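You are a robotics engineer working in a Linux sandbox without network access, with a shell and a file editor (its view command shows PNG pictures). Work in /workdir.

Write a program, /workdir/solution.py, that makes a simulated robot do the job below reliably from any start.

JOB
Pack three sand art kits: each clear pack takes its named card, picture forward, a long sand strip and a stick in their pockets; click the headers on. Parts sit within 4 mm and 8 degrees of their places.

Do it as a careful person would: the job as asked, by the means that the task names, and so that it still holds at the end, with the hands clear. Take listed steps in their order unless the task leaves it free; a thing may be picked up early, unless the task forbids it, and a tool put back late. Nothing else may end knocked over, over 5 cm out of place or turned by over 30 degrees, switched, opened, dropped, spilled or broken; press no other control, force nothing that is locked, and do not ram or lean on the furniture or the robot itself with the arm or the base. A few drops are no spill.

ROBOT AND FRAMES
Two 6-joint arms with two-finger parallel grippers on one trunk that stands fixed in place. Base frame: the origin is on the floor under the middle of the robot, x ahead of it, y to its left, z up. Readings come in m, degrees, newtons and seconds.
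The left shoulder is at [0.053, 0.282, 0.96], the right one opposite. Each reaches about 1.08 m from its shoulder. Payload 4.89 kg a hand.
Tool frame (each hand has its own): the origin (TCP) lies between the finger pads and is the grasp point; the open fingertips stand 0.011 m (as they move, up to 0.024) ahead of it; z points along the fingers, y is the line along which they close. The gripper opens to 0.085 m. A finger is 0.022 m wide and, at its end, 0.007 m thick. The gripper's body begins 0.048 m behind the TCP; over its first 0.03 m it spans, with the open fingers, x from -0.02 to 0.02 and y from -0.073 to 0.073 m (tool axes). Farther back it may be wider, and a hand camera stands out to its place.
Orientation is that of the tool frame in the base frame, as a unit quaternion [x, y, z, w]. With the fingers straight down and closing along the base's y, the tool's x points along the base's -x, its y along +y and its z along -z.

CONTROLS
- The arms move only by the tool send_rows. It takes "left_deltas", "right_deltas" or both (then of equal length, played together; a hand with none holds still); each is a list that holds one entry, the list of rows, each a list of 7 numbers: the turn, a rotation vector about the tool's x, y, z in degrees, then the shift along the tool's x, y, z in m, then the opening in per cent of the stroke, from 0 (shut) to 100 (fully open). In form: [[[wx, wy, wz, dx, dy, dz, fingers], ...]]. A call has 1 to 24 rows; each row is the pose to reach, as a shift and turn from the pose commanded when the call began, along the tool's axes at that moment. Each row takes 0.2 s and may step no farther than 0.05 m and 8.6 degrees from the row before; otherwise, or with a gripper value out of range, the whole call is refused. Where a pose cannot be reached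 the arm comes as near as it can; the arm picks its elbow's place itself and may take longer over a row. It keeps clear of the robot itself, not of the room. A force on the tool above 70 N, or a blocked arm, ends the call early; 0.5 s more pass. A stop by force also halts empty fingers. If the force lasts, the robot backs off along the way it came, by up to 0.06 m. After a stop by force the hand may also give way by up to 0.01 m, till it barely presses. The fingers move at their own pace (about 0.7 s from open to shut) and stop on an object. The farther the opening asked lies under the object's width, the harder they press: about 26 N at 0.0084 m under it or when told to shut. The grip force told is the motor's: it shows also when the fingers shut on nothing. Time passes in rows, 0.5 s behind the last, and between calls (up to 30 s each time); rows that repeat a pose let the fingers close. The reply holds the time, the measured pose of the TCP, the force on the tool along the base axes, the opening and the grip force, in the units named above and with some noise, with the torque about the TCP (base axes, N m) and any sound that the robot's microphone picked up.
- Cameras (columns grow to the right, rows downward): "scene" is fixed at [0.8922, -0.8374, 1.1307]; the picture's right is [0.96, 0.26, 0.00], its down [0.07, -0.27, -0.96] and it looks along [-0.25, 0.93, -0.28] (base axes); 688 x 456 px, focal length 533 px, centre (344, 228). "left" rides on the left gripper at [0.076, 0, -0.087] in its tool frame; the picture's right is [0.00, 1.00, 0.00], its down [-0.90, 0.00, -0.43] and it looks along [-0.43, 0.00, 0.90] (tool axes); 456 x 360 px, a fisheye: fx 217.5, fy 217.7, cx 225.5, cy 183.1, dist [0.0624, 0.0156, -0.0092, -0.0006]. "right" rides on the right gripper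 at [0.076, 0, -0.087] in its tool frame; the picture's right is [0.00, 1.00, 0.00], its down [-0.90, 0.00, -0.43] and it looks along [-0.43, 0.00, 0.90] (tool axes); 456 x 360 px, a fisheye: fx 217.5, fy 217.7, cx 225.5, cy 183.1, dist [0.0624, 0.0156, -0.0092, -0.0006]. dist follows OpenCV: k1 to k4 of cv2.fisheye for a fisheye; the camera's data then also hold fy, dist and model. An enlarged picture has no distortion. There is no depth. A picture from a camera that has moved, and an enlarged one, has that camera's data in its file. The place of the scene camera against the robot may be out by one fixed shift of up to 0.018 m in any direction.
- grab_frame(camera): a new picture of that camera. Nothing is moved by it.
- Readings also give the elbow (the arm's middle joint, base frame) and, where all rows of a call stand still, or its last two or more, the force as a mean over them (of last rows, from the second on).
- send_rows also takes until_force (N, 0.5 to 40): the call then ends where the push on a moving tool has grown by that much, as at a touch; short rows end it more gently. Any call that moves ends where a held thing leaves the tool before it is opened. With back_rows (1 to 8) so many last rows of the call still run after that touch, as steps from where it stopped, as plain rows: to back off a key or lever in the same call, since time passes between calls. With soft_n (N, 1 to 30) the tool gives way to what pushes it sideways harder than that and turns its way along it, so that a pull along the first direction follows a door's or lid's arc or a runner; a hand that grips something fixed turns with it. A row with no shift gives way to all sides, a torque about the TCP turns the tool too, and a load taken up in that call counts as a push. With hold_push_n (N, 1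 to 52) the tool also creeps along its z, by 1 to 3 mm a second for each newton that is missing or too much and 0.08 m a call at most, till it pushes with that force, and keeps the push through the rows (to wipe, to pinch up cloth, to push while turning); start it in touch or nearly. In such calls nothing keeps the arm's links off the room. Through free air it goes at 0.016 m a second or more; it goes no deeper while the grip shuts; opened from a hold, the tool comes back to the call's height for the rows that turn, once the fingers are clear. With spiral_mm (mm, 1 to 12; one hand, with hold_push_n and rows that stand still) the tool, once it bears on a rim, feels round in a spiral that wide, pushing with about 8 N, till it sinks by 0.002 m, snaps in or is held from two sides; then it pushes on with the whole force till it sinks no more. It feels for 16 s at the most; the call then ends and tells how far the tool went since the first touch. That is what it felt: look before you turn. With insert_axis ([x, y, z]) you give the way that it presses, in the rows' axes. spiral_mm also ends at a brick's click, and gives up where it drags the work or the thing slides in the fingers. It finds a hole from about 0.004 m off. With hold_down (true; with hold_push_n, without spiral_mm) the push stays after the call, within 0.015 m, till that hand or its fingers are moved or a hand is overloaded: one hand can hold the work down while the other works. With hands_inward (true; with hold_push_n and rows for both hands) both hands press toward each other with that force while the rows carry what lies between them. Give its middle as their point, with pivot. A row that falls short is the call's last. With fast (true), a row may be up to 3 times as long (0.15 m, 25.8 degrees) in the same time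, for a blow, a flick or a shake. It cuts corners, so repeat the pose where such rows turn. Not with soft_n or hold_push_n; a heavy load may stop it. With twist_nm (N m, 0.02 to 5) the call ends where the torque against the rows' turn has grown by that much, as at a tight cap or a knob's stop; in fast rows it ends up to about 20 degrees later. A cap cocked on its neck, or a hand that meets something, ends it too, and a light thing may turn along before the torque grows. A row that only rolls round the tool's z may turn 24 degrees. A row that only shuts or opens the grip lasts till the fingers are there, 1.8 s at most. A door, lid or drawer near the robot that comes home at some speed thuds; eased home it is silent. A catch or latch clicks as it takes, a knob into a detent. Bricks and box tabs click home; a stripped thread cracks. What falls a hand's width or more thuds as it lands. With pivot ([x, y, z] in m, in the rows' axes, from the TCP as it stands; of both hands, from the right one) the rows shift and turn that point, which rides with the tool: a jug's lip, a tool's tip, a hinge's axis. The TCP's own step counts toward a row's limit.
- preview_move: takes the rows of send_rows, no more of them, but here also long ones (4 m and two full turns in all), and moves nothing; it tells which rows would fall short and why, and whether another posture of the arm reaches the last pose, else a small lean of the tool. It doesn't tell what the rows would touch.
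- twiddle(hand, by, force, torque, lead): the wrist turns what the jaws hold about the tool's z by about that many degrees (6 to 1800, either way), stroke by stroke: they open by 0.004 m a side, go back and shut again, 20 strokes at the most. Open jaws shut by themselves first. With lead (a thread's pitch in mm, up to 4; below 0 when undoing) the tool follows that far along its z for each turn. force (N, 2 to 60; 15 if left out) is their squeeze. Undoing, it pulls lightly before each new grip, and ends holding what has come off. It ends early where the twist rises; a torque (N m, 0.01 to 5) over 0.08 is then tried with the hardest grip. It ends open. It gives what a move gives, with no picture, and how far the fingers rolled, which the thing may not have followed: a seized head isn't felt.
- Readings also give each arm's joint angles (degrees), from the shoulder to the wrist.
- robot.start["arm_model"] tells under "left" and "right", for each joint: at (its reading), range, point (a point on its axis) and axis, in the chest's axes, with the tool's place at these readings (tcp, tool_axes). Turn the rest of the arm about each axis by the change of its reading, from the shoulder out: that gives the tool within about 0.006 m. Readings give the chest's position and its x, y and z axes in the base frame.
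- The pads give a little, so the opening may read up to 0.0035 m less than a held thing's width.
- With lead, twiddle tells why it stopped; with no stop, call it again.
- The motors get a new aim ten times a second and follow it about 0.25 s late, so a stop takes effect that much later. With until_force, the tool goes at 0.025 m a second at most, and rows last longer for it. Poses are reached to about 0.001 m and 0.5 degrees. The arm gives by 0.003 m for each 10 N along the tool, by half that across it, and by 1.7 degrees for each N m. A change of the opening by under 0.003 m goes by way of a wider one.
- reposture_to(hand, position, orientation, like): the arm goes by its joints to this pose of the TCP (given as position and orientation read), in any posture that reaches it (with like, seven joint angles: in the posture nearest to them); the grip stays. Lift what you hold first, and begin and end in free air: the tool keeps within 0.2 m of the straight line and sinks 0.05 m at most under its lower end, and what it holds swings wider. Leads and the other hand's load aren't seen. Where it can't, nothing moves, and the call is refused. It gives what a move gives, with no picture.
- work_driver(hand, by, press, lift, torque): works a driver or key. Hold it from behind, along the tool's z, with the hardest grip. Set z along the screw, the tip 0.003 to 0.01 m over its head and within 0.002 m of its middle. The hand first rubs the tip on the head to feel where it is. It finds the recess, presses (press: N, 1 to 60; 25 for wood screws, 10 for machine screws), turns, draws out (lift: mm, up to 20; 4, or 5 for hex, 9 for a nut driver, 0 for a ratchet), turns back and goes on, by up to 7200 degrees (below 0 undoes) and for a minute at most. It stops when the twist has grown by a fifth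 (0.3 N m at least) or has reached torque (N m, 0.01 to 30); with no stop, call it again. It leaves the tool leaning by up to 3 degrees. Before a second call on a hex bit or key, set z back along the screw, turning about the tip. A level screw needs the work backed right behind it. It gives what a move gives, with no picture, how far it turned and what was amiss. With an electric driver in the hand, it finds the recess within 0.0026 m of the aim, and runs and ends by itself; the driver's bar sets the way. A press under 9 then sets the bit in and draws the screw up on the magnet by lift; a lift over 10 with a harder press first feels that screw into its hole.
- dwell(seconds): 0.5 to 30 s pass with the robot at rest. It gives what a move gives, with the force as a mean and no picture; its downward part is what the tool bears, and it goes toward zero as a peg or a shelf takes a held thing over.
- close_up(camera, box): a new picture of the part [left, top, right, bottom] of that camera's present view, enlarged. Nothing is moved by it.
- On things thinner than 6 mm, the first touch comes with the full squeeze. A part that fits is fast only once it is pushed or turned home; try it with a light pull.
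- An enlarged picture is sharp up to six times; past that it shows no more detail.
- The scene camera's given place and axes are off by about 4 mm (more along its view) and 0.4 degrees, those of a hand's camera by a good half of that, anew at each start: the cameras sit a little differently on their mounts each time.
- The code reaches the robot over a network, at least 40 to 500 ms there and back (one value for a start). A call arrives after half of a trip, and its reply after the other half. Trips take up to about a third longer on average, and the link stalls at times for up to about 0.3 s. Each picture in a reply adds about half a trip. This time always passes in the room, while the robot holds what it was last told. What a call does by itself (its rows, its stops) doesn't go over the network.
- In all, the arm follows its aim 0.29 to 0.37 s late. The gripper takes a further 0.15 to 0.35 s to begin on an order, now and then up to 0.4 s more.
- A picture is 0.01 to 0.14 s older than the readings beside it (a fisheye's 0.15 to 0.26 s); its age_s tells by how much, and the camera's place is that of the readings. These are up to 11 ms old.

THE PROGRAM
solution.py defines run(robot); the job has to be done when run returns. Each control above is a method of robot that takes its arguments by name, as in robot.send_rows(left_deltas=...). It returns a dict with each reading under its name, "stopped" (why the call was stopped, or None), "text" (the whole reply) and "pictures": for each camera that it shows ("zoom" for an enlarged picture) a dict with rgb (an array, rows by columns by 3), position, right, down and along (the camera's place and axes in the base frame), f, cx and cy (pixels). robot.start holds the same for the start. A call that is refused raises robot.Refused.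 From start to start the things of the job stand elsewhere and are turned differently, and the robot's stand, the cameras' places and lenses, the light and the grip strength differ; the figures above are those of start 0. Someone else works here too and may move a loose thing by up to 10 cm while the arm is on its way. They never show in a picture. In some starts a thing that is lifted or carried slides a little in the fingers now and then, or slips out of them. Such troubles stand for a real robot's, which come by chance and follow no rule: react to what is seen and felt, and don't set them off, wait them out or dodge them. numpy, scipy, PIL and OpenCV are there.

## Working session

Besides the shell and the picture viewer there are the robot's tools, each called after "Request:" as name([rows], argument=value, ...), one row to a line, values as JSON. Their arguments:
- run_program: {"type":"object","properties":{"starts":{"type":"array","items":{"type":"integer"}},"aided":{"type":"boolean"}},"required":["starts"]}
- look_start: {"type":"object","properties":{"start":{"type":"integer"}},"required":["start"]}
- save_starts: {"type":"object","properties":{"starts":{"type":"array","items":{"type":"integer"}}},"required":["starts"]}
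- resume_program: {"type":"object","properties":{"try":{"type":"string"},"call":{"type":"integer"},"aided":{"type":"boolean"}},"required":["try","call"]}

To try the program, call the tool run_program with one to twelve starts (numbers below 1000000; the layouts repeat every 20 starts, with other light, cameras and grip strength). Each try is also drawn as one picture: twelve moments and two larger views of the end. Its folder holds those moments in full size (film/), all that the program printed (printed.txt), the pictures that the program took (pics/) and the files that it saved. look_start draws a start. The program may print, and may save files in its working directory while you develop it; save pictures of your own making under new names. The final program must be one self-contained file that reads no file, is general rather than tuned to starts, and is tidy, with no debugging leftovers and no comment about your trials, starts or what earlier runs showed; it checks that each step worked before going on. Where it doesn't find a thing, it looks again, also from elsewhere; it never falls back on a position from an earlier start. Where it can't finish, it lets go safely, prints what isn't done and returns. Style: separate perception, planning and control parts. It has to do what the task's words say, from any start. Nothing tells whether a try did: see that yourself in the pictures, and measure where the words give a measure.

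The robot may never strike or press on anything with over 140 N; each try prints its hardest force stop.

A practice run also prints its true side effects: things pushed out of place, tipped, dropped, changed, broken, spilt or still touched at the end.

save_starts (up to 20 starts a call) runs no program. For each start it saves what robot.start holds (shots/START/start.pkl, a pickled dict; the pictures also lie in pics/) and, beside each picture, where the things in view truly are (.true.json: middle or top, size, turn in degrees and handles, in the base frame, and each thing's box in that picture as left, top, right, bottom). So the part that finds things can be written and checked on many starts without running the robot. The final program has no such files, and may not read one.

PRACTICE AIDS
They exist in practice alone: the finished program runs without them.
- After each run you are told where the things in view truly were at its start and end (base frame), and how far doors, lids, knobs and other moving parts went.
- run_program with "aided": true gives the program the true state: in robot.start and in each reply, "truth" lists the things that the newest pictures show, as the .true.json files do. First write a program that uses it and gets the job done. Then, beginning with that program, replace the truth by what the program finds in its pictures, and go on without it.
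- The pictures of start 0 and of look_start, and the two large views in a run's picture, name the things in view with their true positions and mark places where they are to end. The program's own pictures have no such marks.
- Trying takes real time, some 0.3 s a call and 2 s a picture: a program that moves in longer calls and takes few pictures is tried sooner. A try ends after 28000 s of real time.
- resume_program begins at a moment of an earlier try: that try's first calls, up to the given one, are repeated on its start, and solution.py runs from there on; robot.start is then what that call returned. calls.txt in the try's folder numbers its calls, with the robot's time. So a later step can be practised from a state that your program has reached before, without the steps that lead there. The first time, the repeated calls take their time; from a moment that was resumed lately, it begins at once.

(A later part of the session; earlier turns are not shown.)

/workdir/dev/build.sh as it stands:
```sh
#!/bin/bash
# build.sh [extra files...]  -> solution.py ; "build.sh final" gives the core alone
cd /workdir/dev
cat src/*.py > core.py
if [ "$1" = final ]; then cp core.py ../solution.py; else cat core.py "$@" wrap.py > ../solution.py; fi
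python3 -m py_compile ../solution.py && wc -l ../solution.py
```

Request:
run_program(starts=[460,462,464,467,471,473], aided=true)

```text
start 460: the program ran to its end; ended at 1815 s after 733 calls; force stops 0; side effects: none; picture: runs/039_start460/film.png
truly, at the start (base frame, m): fish card middle [0.759, 0.42, 0.824], turned -90.0 degrees; car card middle [0.815, 0.342, 0.824], turned -90.0 degrees; deer card middle [0.703, 0.498, 0.824], turned -90.0 degrees; long sand strip middle [0.702, -0.095, 0.798], turned -90.0 degrees; long bamboo stick middle [0.704, -0.139, 0.809], turned -90.0 degrees; long sand strip middle [0.762, -0.095, 0.798], turned -90.0 degrees; long bamboo stick middle [0.764, -0.139, 0.809], turned -90.0 degrees; long sand strip middle [0.822, -0.095, 0.798], turned -90.0 degrees; long bamboo stick middle [0.824, -0.139, 0.809], turned -90.0 degrees; red header middle [0.881, -0.175, 0.781], turned -116.0 degrees; red header middle [0.893, -0.309, 0.781], turned 95.0 degrees; red header middle [0.756, -0.225, 0.781], turned 57.0 degrees; clear triple pack middle [0.756, 0.115, 0.829], turned -90.0 degrees
truly, at the end (base frame, m): fish card middle [0.76, 0.212, 0.83], turned -90.0 degrees; car card middle [0.76, 0.115, 0.83], turned -90.0 degrees; deer card middle [0.76, 0.019, 0.83], turned -90.0 degrees; long sand strip middle [0.751, 0.231, 0.855], turned -90.0 degrees; long bamboo stick middle [0.752, 0.186, 0.844], turned -90.0 degrees; long sand strip middle [0.791, -0.094, 0.787], turned -90.0 degrees; long bamboo stick middle [0.752, 0.089, 0.844], turned -68.0 degrees; long sand strip middle [0.751, 0.037, 0.855], turned -90.0 degrees; long bamboo stick middle [0.753, -0.01, 0.844], turned -96.0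 degrees; red header middle [0.753, 0.115, 0.905], turned -90.0 degrees; red header middle [0.753, 0.018, 0.905], turned 90.0 degrees; red header middle [0.753, 0.212, 0.905], turned 90.0 degrees; clear triple pack middle [0.756, 0.115, 0.829], turned -90.0 degrees

start 462: the program ran to its end; ended at 1487 s after 710 calls; force stops 0; side effects: none; picture: runs/039_start462/film.png
truly, at the start (base frame, m): fish card middle [0.709, 0.32, 0.824], turned -90.0 degrees; car card middle [0.765, 0.242, 0.824], turned -90.0 degrees; deer card middle [0.653, 0.398, 0.824], turned -90.0 degrees; long sand strip middle [0.652, -0.195, 0.798], turned -90.0 degrees; long bamboo stick middle [0.654, -0.239, 0.809], turned -90.0 degrees; long sand strip middle [0.712, -0.195, 0.798], turned -90.0 degrees; long bamboo stick middle [0.714, -0.239, 0.809], turned -90.0 degrees; long sand strip middle [0.772, -0.195, 0.798], turned -90.0 degrees; long bamboo stick middle [0.774, -0.239, 0.809], turned -90.0 degrees; red header middle [0.617, -0.085, 0.781], turned -85.0 degrees; red header middle [0.73, -0.403, 0.781], turned -127.0 degrees; red header middle [0.831, -0.314, 0.781], turned -94.0 degrees; clear triple pack middle [0.706, 0.015, 0.829], turned -90.0 degrees; large usb plug middle [0.905, 0.204, 0.763], turned -90.0 degrees
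truly, at the end (base frame, m): fish card middle [0.71, 0.112, 0.83], turned -90.0 degrees; car card middle [0.71, 0.015, 0.83], turned -90.0 degrees; deer card middle [0.71, -0.081, 0.83], turned -90.0 degrees; long sand strip middle [0.701, 0.129, 0.855], turned 89.0 degrees; long bamboo stick middle [0.702, 0.086, 0.844], turned -22.0 degrees; long sand strip middle [0.7, 0.036, 0.855], turned -90.0 degrees; long bamboo stick middle [0.702, -0.013, 0.844], turned -113.0 degrees; long sand strip middle [0.7, -0.062, 0.855], turned -90.0 degrees; long bamboo stick middle [0.702, -0.109, 0.844], turned 114.0 degrees; red header middle [0.702, 0.112, 0.905], turned -90.0 degrees; red header middle [0.702, 0.015, 0.905], turned -90.0 degrees; red header middle [0.702, -0.082, 0.905], turned -90.0 degrees; bottle middle [0.72, 0.611, 0.778], turned 180.0 degrees

start 464: the program ran to its end; ended at 2088 s after 974 calls; force stops 0; side effects: none; picture: runs/039_start464/film.png
truly, at the start (base frame, m): fish card middle [0.809, 0.32, 0.824], turned -90.0 degrees; car card middle [0.865, 0.242, 0.824], turned -90.0 degrees; deer card middle [0.753, 0.398, 0.824], turned -90.0 degrees; long sand strip middle [0.752, -0.195, 0.798], turned -90.0 degrees; long bamboo stick middle [0.754, -0.239, 0.809], turned -90.0 degrees; long sand strip middle [0.812, -0.195, 0.798], turned -90.0 degrees; long bamboo stick middle [0.814, -0.239, 0.809], turned -90.0 degrees; long sand strip middle [0.872, -0.195, 0.798], turned -90.0 degrees; long bamboo stick middle [0.874, -0.239, 0.809], turned -90.0 degrees; red header middle [0.851, -0.415, 0.781], turned 3.0 degrees; red header middle [0.943, -0.106, 0.781], turned -18.0 degrees; red header middle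 [0.873, -0.298, 0.781], turned -137.0 degrees; clear triple pack middle [0.806, 0.015, 0.829], turned -90.0 degrees
truly, at the end (base frame, m): fish card middle [1.015, 0.104, 0.763], turned 124.0 degrees; car card middle [0.81, 0.014, 0.83], turned -90.0 degrees; deer card middle [0.81, -0.083, 0.83], turned -90.0 degrees; long sand strip middle [0.8, 0.131, 0.855], turned -90.0 degrees; long bamboo stick middle [0.856, 0.02, 0.761], turned 174.0 degrees; long sand strip middle [0.8, 0.033, 0.855], turned -90.0 degrees; long bamboo stick middle [0.801, -0.011, 0.844], turned -112.0 degrees; long sand strip middle [0.8, -0.064, 0.855], turned -89.0 degrees; long bamboo stick middle [0.802, -0.109, 0.844], turned -90.0 degrees; red header middle [0.802, 0.112, 0.905], turned 90.0 degrees; red header middle [0.802, -0.082, 0.905], turned 90.0 degrees; red header middle [0.802, 0.015, 0.905], turned -90.0 degrees
truly, parts that move: yellow tray right inner wall turns from 90 (shut) to 0 (open) degrees: 0 at the start, 0 to 0 on the way, 0 at the end; yellow tray right wall top turns from 90 (shut) to 0 (open) degrees: 0 at the start, 0 to 0 on the way, 0 at the end

start 467: the program ran to its end; ended at 1562 s after 712 calls; force stops 0; side effects: none; picture: runs/039_start467/film.png
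truly, at the start (base frame, m): fish card middle [0.809, 0.37, 0.824], turned -90.0 degrees; car card middle [0.865, 0.292, 0.824], turned -90.0 degrees; deer card middle [0.753, 0.448, 0.824], turned -90.0 degrees; long sand strip middle [0.752, -0.145, 0.798], turned -90.0 degrees; long bamboo stick middle [0.754, -0.189, 0.809], turned -90.0 degrees; long sand strip middle [0.812, -0.145, 0.798], turned -90.0 degrees; long bamboo stick middle [0.814, -0.189, 0.809], turned -90.0 degrees; long sand strip middle [0.872, -0.145, 0.798], turned -90.0 degrees; long bamboo stick middle [0.874, -0.189, 0.809], turned -90.0 degrees; red header middle [0.727, -0.031, 0.781], turned 120.0 degrees; red header middle [0.803, -0.428, 0.781], turned -66.0 degrees; red header middle [0.909, -0.305, 0.781], turned 120.0 degrees; clear triple pack middle [0.806, 0.065, 0.829], turned -90.0 degrees
truly, at the end (base frame, m): fish card middle [0.81, 0.161, 0.83], turned -90.0 degrees; car card middle [0.81, 0.063, 0.83], turned -90.0 degrees; deer card middle [0.81, -0.033, 0.83], turned -90.0 degrees; long sand strip middle [0.801, 0.18, 0.855], turned -88.0 degrees; long bamboo stick middle [0.802, 0.134, 0.844], turned 67.0 degrees; long sand strip middle [0.801, 0.083, 0.855], turned -90.0 degrees; long bamboo stick middle [0.802, 0.036, 0.844], turned -67.0 degrees; long sand strip middle [0.801, -0.014, 0.855], turned -89.0 degrees; long bamboo stick middle [0.801, -0.058, 0.844], turned -113.0 degrees; red header middle [0.803, 0.162, 0.905], turned -90.0 degrees; red header middle [0.803, 0.065, 0.905], turned -90.0 degrees; red header middle [0.803, -0.032, 0.905], turned -90.0 degrees

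start 471: the program ran to its end; ended at 1445 s after 684 calls; force stops 0; side effects: none; picture: runs/039_start471/film.png
truly, at the start (base frame, m): fish card middle [0.709, 0.32, 0.824], turned -90.0 degrees; car card middle [0.765, 0.242, 0.824], turned -90.0 degrees; deer card middle [0.653, 0.398, 0.824], turned -90.0 degrees; long sand strip middle [0.652, -0.195, 0.798], turned -90.0 degrees; long bamboo stick middle [0.654, -0.239, 0.809], turned -90.0 degrees; long sand strip middle [0.712, -0.195, 0.798], turned -90.0 degrees; long bamboo stick middle [0.714, -0.239, 0.809], turned -90.0 degrees; long sand strip middle [0.772, -0.195, 0.798], turned -90.0 degrees; long bamboo stick middle [0.774, -0.239, 0.809], turned -90.0 degrees; red header middle [0.682, -0.311, 0.781], turned -154.0 degrees; red header middle [0.645, -0.104, 0.781], turned -88.0 degrees; red header middle [0.846, -0.121, 0.781], turned -80.0 degrees; clear triple pack middle [0.706, 0.015, 0.829], turned -90.0 degrees; small usb plug middle [0.796, -0.023, 0.763], turned -30.0 degrees
truly, at the end (base frame, m): fish card middle [0.709, 0.113, 0.83], turned -90.0 degrees; car card middle [0.71, 0.015, 0.83], turned -90.0 degrees; deer card middle [0.71, -0.081, 0.83], turned -91.0 degrees; long sand strip middle [0.7, 0.131, 0.855], turned -90.0 degrees; long bamboo stick middle [0.701, 0.085, 0.844], turned -113.0 degrees; long sand strip middle [0.7, 0.035, 0.855], turned -89.0 degrees; long bamboo stick middle [0.702, -0.012, 0.844], turned -90.0 degrees; long sand strip middle [0.701, -0.064, 0.855], turned -86.0 degrees; long bamboo stick middle [0.702, -0.109, 0.844], turned -68.0 degrees; red header middle [0.702, 0.112, 0.905], turned -90.0 degrees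; red header middle [0.702, -0.082, 0.905], turned -89.0 degrees; red header middle [0.702, 0.015, 0.905], turned -90.0 degrees; bottle middle [0.72, 0.611, 0.778], turned 180.0 degrees
truly, parts that move: yellow tray right inner wall turns from 90 (shut) to 0 (open) degrees: 0 at the start, 0 to 0 on the way, 0 at the end

start 473: the program ran to its end; ended at 1668 s after 786 calls; force stops 0; side effects: kit header on the floor; picture: runs/039_start473/film.png
truly, at the start (base frame, m): fish card middle [0.759, 0.22, 0.824], turned -90.0 degrees; car card middle [0.815, 0.142, 0.824], turned -90.0 degrees; deer card middle [0.703, 0.298, 0.824], turned -90.0 degrees; long sand strip middle [0.702, -0.295, 0.798], turned -90.0 degrees; long bamboo stick middle [0.704, -0.339, 0.809], turned -90.0 degrees; long sand strip middle [0.762, -0.295, 0.798], turned -90.0 degrees; long bamboo stick middle [0.764, -0.339, 0.809], turned -90.0 degrees; long sand strip middle [0.822, -0.295, 0.798], turned -90.0 degrees; long bamboo stick middle [0.824, -0.339, 0.809], turned -90.0 degrees; red header middle [0.695, -0.432, 0.781], turned -89.0 degrees; red header middle [0.763, -0.432, 0.781], turned -87.0 degrees; red header middle [0.848, -0.474, 0.781], turned 66.0 degrees; clear triple pack middle [0.756, -0.085, 0.829], turned -90.0 degrees
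truly, at the end (base frame, m): fish card middle [0.76, 0.013, 0.83], turned -89.0 degrees; car card middle [0.76, -0.084, 0.83], turned -90.0 degrees; deer card middle [0.84, 0.4, 0.756], turned -31.0 degrees; long sand strip middle [0.75, 0.031, 0.855], turned -90.0 degrees; long bamboo stick middle [0.751, -0.014, 0.844], turned -72.0 degrees; long sand strip middle [0.75, -0.066, 0.855], turned -90.0 degrees; long bamboo stick middle [0.751, -0.112, 0.844], turned -99.0 degrees; long sand strip middle [0.75, -0.163, 0.855], turned -90.0 degrees; long bamboo stick middle [0.752, -0.208, 0.844], turned -92.0 degrees; red header middle [0.673, -0.453, 0.008], turned -30.0 degrees; red header middle [0.753, -0.084, 0.905], turned -90.0 degrees; red header middle [0.753, -0.181, 0.905], turned 90.0 degrees; bottle middle [0.77, 0.511, 0.778], turned -180.0 degrees; bottle middle [0.86, 0.501, 0.778], turned -90.0 degrees
truly, parts that move: yellow tray right inner wall turns from 90 (shut) to 0 (open) degrees: 0 at the start, 0 to 0 on the way, 0 at the end; yellow tray right wall top turns from 90 (shut) to 0 (open) degrees: 0 at the start, 0 to 0 on the way, 0 at the end; yellow tray right front ear turns from 90 (shut) to 0 (open) degrees: 0 at the start, 0 to 0 on the way, 0 at the end
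```

```bash
cd /workdir/dev; ./rep3.sh 039 | cut -c1-330
```

```text
460 
  drop card0 -> [1,304,37] y-90 t5 STANDING ok RECOVERED 
  drop card1 -> [65,226,37] y-90 t5 STANDING ok RECOVERED 
  drop card2 -> [-50,381,37] y-90 t0 STANDING ok RECOVERED 
  drop strip0 -> [-55,-210,11] y-90 t5 STANDING ok RECOVERED 
  drop strip1 -> [35,-211,9] y-90 t69 S[36,-211,8] PN wipe S[36,-211,8] PN wipe S[33,-210,6] PN wipe S[36,-210,8] PN wipe S[36,-210,8] PN wipe S[36,-209,8] PN wipe LOST -> [35,-209,9] y-90 t69 
  drop strip2 -> [36,-209,0] y-90 t90 -> [133,-233,-24] y142 t90 S[132,-233,-25] Pr15 HO ok RECOVERED 
  drop stick0 -> [-50,-253,22] y-90 t5 STANDING ok RECOVERED 
  drop stick1 -> [4,-249,22] y-68 t8 STANDING ok RECOVERED 
  drop stick2 -> [70,-252,22] y-91 t5 STANDING ok RECOVERED 
  drop header0 -> [0,-341,-6] y57 t0 STANDING ok RECOVERED 
  drop header1 -> [128,-289,-6] y-120 t0 STANDING ok RECOVERED 
  drop header2 -> [138,-424,-6] y95 t0 STANDING ok RECOVERED 
462 
  drop card0 -> [4,299,37] y-90 t1 STANDING ok RECOVERED 
  drop card1 -> [61,227,37] y-90 t1 STANDING ok RECOVERED 
  drop card2 -> [-52,382,37] y-90 t1 STANDING ok RECOVERED 
  drop strip0 -> [-42,-197,0] y-109 t90 S[-41,-198,1] Pr14 HO ok RECOVERED 
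  drop strip1 -> [6,-210,11] y-90 t0 STANDING ok RECOVERED 
  drop strip2 -> [66,-211,11] y-92 t0 STANDING ok RECOVERED 
  drop stick0 -> [-52,-316,-26] y-180 t90 S[-52,-319,-25] Pr12 HO ok RECOVERED 
  drop stick1 -> [4,-253,22] y-97 t3 STANDING ok RECOVERED 
  drop stick2 -> [79,-304,-26] y46 t90 S[79,-305,-26] Pr10 miss S[79,-305,-25] Pr10 HO ok RECOVERED 
  drop header0 -> [-87,-100,-6] y-75 t0 STANDING ok RECOVERED 
  drop header1 -> [26,-419,-6] y-122 t0 STANDING S[25,-472,-5] S[25,-472,-5] ok RECOVERED 
  drop header2 -> [128,-329,-6] y-91 t0 STANDING ok RECOVERED 
464 
  drop card0 -> [76,309,-20] y-90 t90 S[75,309,-22] Pl26 short nh S[74,308,-22] Pl28 short nh S[73,308,-22] Pl37 wipe S[72,395,-23] Pl11 short nh S[195,90,-25] PN wipe S[199,90,-25] PN wipe LOST -> [209,90,-23] y124 t92 
  drop card1 -> [60,227,38] y-90 t0 STANDING ok RECOVERED 
  drop card2 -> [-49,384,38] y-90 t2 STANDING ok RECOVERED 
  drop strip0 -> [-53,-210,12] y-89 t0 STANDING ok RECOVERED 
  drop strip1 -> [7,-210,12] y-90 t0 STANDING ok RECOVERED 
  drop strip2 -> [69,-210,12] y-90 t5 STANDING ok RECOVERED 
  drop stick0 -> [5,-301,-25] y93 t90 S[2,-302,-26] Pr21 nh miss short S[4,-303,-25] PN wipe S[-4,-328,-26] Pr9 short nh S[56,-8,-27] PN wipe S[50,-16,-21] PN wipe S[50,-3,-27] PN wipe LOST -> [50,5,-25] y174 t90 
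  drop stick1 -> [10,-255,23] y-110 t8 STANDING ok RECOVERED 
  drop stick2 -> [66,-249,23] y-90 t6 STANDING ok RECOVERED 
  drop header0 -> [47,-431,-5] y1 t0 STANDING ok RECOVERED 
  drop header1 -> [71,-319,-5] y-146 t0 STANDING ok RECOVERED 
  drop header2 -> [143,-126,-5] y-17 t0 STANDING ok RECOVERED 
467 
  drop card0 -> [1,304,37] y-90 t5 STANDING ok RECOVERED 
  drop card1 -> [57,223,37] y-90 t5 STANDING ok RECOVERED 
  drop card2 -> [-51,382,37] y-90 t0 STANDING short ok RECOVERED 
  drop strip0 -> [-55,-210,11] y-90 t0 STANDING ok RECOVERED 
  drop strip1 -> [7,-210,11] y-90 t5 STANDING ok RECOVERED 
  drop strip2 -> [65,-210,11] y-90 t0 STANDING ok RECOVERED 
  drop stick0 -> [-11,-288,-26] y87 t90 S[-13,-288,-24] PN wipe S[-14,-292,-25] PN wipe S[-30,-314,-25] Pr9 HO ok RECOVERED 
  drop stick1 -> [-1,-302,-12] y-2 t108 S[-1,-301,-12] Pr6 HO ok RECOVERED 
  drop stick2 -> [67,-254,22] y-94 t4 STANDING ok RECOVERED 
  drop header0 -> [-82,-110,-6] y122 t0 STANDING ok RECOVERED 
  drop header1 -> [-3,-496,-6] y-67 t0 STANDING ok RECOVERED 
  drop header2 -> [103,-370,-6] y118 t0 STANDING ok RECOVERED 
471 
  drop card0 -> [1,303,37] y-90 t5 STANDING ok RECOVERED 
  drop card1 -> [57,226,37] y-90 t5 STANDING ok RECOVERED 
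  drop card2 -> [-55,383,37] y-90 t5 STANDING short nh card2 S[11,271,-5] Pl6 id2 HO ok RECOVERED 
  drop strip0 -> [-52,-209,11] y-90 t5 STANDING ok RECOVERED 
  drop strip1 -> [6,-210,11] y-90 t0 STANDING ok RECOVERED 
  drop strip2 -> [103,-216,-10] y-80 t116 S[102,-216,-10] Pr22 HO ok RECOVERED 
  drop stick0 -> [-53,-255,22] y-98 t5 STANDING ok RECOVERED 
  drop stick1 -> [6,-255,22] y-90 t5 STANDING ok RECOVERED 
  drop stick2 -> [129,-269,-26] y-59 t90 S[127,-270,-26] Pr10 HO ok RECOVERED 
  drop header0 -> [-28,-323,-6] y-148 t0 STANDING ok RECOVERED 
  drop header1 -> [141,-135,-6] y-80 t0 STANDING ok RECOVERED 
  drop header2 -> [-61,-121,-6] y-88 t0 STANDING ok RECOVERED 
473 
  drop card0 -> [1,305,37] y-90 t4 STANDING ok RECOVERED 
  drop card1 -> [62,226,37] y-90 t2 STANDING ok RECOVERED 
  drop card2 -> [81,485,-31] y-31 t101 SNone S[13,90,33] PN noslide SNone LOST 
  drop strip0 -> [-54,-210,11] y-91 t0 STANDING ok RECOVERED 
  drop strip1 -> [8,-210,11] y-90 t5 STANDING short nh strip1 S[8,-211,11] ok RECOVERED 
  drop strip2 -> [66,-210,11] y-90 t0 STANDING ok RECOVERED 
  drop stick0 -> [-52,-250,22] y-85 t5 STANDING ok RECOVERED 
  drop stick1 -> [6,-249,22] y-92 t5 STANDING ok RECOVERED 
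  drop stick2 -> [63,-250,22] y-91 t5 STANDING ok RECOVERED 
  drop header0 -> [-83,-368,-779] y-30 t108 
  drop header1 -> [-2,-349,-6] y-76 t0 STANDING ok RECOVERED 
  drop header2 -> [93,-389,-6] y66 t0 STANDING ok RECOVERED 
```

```bash
cd /workdir/runs; sed -E 's/ +/ /g' 039_start464/said.txt | grep -v "strays\|lined\|sink\|snap" | awk '/PINCH PLAN/{c=7} c>0{print; c--}' | cut -c1-170 | head -75
```

```text
139 PINCH PLAN left 26 77.0 [836.5 324.2 774.5 180. 20. 179.8]
156 ! left [836.1 325.2 778.9] 85.1 stopped in row 18 (left hand): the force on the tool changed by as much as was asked; the commanded pose now lies on the row's lin
160 take left True off [-3.1 0.1 -7.1] 76.6 [-2.1 0.2 13.4]
162 ! left [828.4 324.2 792.2] 71.5 stopped in row 6 (left hand): the held thing left the tool; the commanded pose is now the measured one
162 short left [ 828.4 324.2 792.2 179.9 20.3 -179.7] [826.2 324.2 802.7 180. 20. 179.8]
165 NOT HELD left 77.0 [828.6 324. 791.5] 73.6
171 survey header 0 {0: [872.0, -297.0, -47.0], 1: [849.0, -415.0, -87.0], 2: [943.0, -105.0, 71.0]}
208 PINCH PLAN left 28 77.0 [894.7 322.5 774.9 180. 0. 178.6]
227 ! left [894.5 323.4 775.9] 85.3 stopped in row 21 (left hand): the force on the tool changed by as much as was asked; the commanded pose now lies on the row's lin
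234 take left True off [-0.4 0.5 -5. ] 74.6 [ 1.1 -0.3 13.6]
236 ! left [894.3 323.8 783.8] 85.2 stopped in row 5 (left hand): the held thing left the tool; the commanded pose is now the measured one
236 short left [ 8.943e+02 3.238e+02 7.838e+02 -1.798e+02 -2.000e-01 1.789e+02] [894.7 322.5 804.9 180. 0. 178.6]
239 NOT HELD left 77.0 [894.2 323.7 784.1] 73.5
245 survey header 0 {0: [872.0, -298.0, -48.0], 1: [850.0, -414.0, -87.0], 2: [944.0, -105.0, 71.0]}
282 PINCH PLAN left 37 77.0 [ 920.4 322.2 774.4 -180. 10. 178.8]
306 ! left [895.3 350.5 791.4] 0.1 stopped in row 15 (left hand): the force on the tool changed by as much as was asked; the commanded pose now lies on the row's lin
311 WIPE left [ 0.4 93. 0. ] [896.6 443.3 789.9] [ 0.2 -0.4 3.7] lean 12
323 survey header 0 {0: [872.0, -298.0, -47.0], 1: [850.0, -415.0, -87.0], 2: [943.0, -105.0, 71.0]}
358 SEARCH card [72, 395, -23] [-1.7 90. 0. ]
358 PINCH PLAN left 11 77.0 [875.8 409.6 773.7 180. -20. -1.7]
376 ! left [874.8 411.3 778.7] 85.0 stopped in row 18 (left hand): the force on the tool changed by as much as was asked; the commanded pose now lies on the row's lin
380 take left True off [ 2.2 1.7 -7.4] 77.0 [-2.8 -4.1 12.1]
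381 short left [ 865.5 412.8 795.3 -179. -19.8 -2.1] [865.6 410. 801.9 180. -20. -1.7]
395 ! left [ 843.6 58. 1026.3] 71.6 heard: thud | stopped in row 22 (left hand): the held thing left the tool; the commanded pose is now the measured one
395 short left [ 843.6 58. 1026.3 179.1 60.5 149.3] [ 840.6 15.1 1026. 180. 70. 125. ]
398 NOT HELD left 77.0 [ 843.6 58. 1026.6] 73.8
437 PINCH PLAN None None None None
462 ! left [913.2 104.9 783.7] 0.1 stopped in row 19 (left hand): the force on the tool changed by as much as was asked; the commanded pose now lies on the row's lin
464 WIPE left [18. -0.1 0. ] [929.9 105.1 784.4] [-1. 1.1 2. ] lean 22
475 survey header 0 {0: [872.0, -297.0, -47.0], 1: [849.0, -414.0, -87.0], 2: [943.0, -105.0, 71.0]}
501 SEARCH card [199, 90, -25] [34.3 87.4 0. ]
501 PINCH PLAN None None None None
526 ! left [924.3 106.7 786. ] 0.0 stopped in row 18 (left hand): the force on the tool changed by as much as was asked; the commanded pose now lies on the row's lin
529 WIPE left [18. -0.1 0. ] [942.5 106.7 786.4] [-0.7 -0.9 2. ] lean 32
531 RESULT card LOST wall 561
538 TRUTH [('fish card', [209, 90, -23], 124.0, 92)]
545 survey card 0 {'car': [868.0, 242.0, 0.0], 'deer': [756.0, 399.0, 0.0]}
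545 choose card 1 0 [868, 242, 763, 0, -3, 0]
1094 PINCH PLAN right 21 3 [ 759.4 -288.5 781.2 -180. 30. -177.4]
1114 ! right [ 757. -288.2 786.5] 12.5 stopped in row 18 (right hand): the force on the tool changed by as much as was asked; the commanded pose now lies on the row's li
1121 NOT HELD right 3 [ 759.2 -288.1 786.2] 0.1
1123 take right False off [-2.5 0.2 -4.8] 12.2 [-0.4 0.1 0.7]
1127 short right [ 744.3 -288.8 1019. -179.9 30. -177.4] [ 744.4 -289.1 1026. -180. 30. -177.4]
1129 survey header 0 {0: [872.0, -298.0, -47.0], 1: [849.0, -415.0, -87.0], 2: [943.0, -105.0, 71.0]}
1174 SEARCH stick [4, -303, -25] [-0.3 90. 0. ]
1174 PINCH PLAN None None None None
1195 ! right [ 835.6 -271.3 783.8] 0.2 stopped in row 18 (right hand): the force on the tool changed by as much as was asked; the commanded pose now lies on the row's li
1201 WIPE right [-54.7 -31.3 0. ] [ 781.2 -302.6 783.9] [0.7 0.9 3.6] lean 0
1208 survey header 0 {0: [872.0, -298.0, -47.0], 1: [849.0, -415.0, -87.0], 2: [944.0, -105.0, 71.0]}
1253 SEARCH stick [-4, -328, -26] [10.1 90. 0. ]
1253 PINCH PLAN right 9 3 [ 779. -316.7 781. 180. 30. -169.9]
1269 ! right [ 778.8 -316.6 786.5] 11.4 stopped in row 18 (right hand): the force on the tool changed by as much as was asked; the commanded pose now lies on the row's li
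1276 take right True off [-3.2 -0.5 -4.3] 2.9 [-3.5 -1.2 11.4]
1286 ! right [ 842.8 -43. 1031.3] 0.0 heard: thud, thud | stopped in row 23 (right hand): the held thing left the tool; the commanded pose is now the measured one
1286 short right [ 842.8 -43. 1031.3 -144. 58.6 -46.5] [ 850.6 -13.3 1028.7 -137.9 61.3 -30.5]
1290 NOT HELD right 3 [ 842.6 -44.5 1030.2] 0.0
1296 survey header 0 {0: [872.0, -298.0, -48.0], 1: [850.0, -415.0, -87.0], 2: [944.0, -105.0, 71.0]}
1442 PINCH PLAN None None None None
1484 ! right [875.1 21.6 785.2] 0.0 stopped in row 18 (right hand): the force on the tool changed by as much as was asked; the commanded pose now lies on the row's li
1487 WIPE right [ -9.1 -15.6 0. ] [866.4 10.6 784.2] [4.5 5.9 9. ] lean 32
1498 survey header 0 {0: [872.0, -298.0, -47.0], 1: [849.0, -415.0, -87.0], 2: [943.0, -105.0, 71.0]}
1535 SEARCH stick [50, -16, -21] [-95.1 83.9 0. ]
1535 PINCH PLAN None None None None
1575 ! left [867.1 22.5 786.5] 0.0 stopped in row 17 (left hand): the force on the tool changed by as much as was asked; the commanded pose now lies on the row's lin
1578 WIPE left [ 0.1 18. 0. ] [867.5 36.9 785.4] [ 0.1 -4.1 8.2] lean 22
1591 survey header 0 {0: [850.0, -415.0, -87.0], 1: [872.0, -297.0, -47.0], 2: [944.0, -105.0, 71.0]}
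1622 SEARCH stick [50, -3, -27] [84. 90. 0.]
1622 PINCH PLAN None None None None
1667 ! right [867.4 20.7 785.3] 0.1 stopped in row 17 (right hand): the force on the tool changed by as much as was asked; the commanded pose now lies on the row's li
1670 WIPE right [ 0.1 18. 0. ] [867.1 37.6 785.5] [ 0.7 0.3 -0.4] lean 32
1672 RESULT stick LOST wall 1815
1684 TRUTH [('long bamboo stick', [50, 5, -25], 174.0, 90)]
1696 survey stick 0 {0: [872.0, -237.0, -0.0], 1: [812.0, -236.0, -0.0]}
1696 choose stick 1 0 [812, -236, 763, 2, 2, 0]
```

```bash
cd /workdir/dev; cp -r src src_v5; ./build.sh spy.py
```

```text
1909 ../solution.py
```

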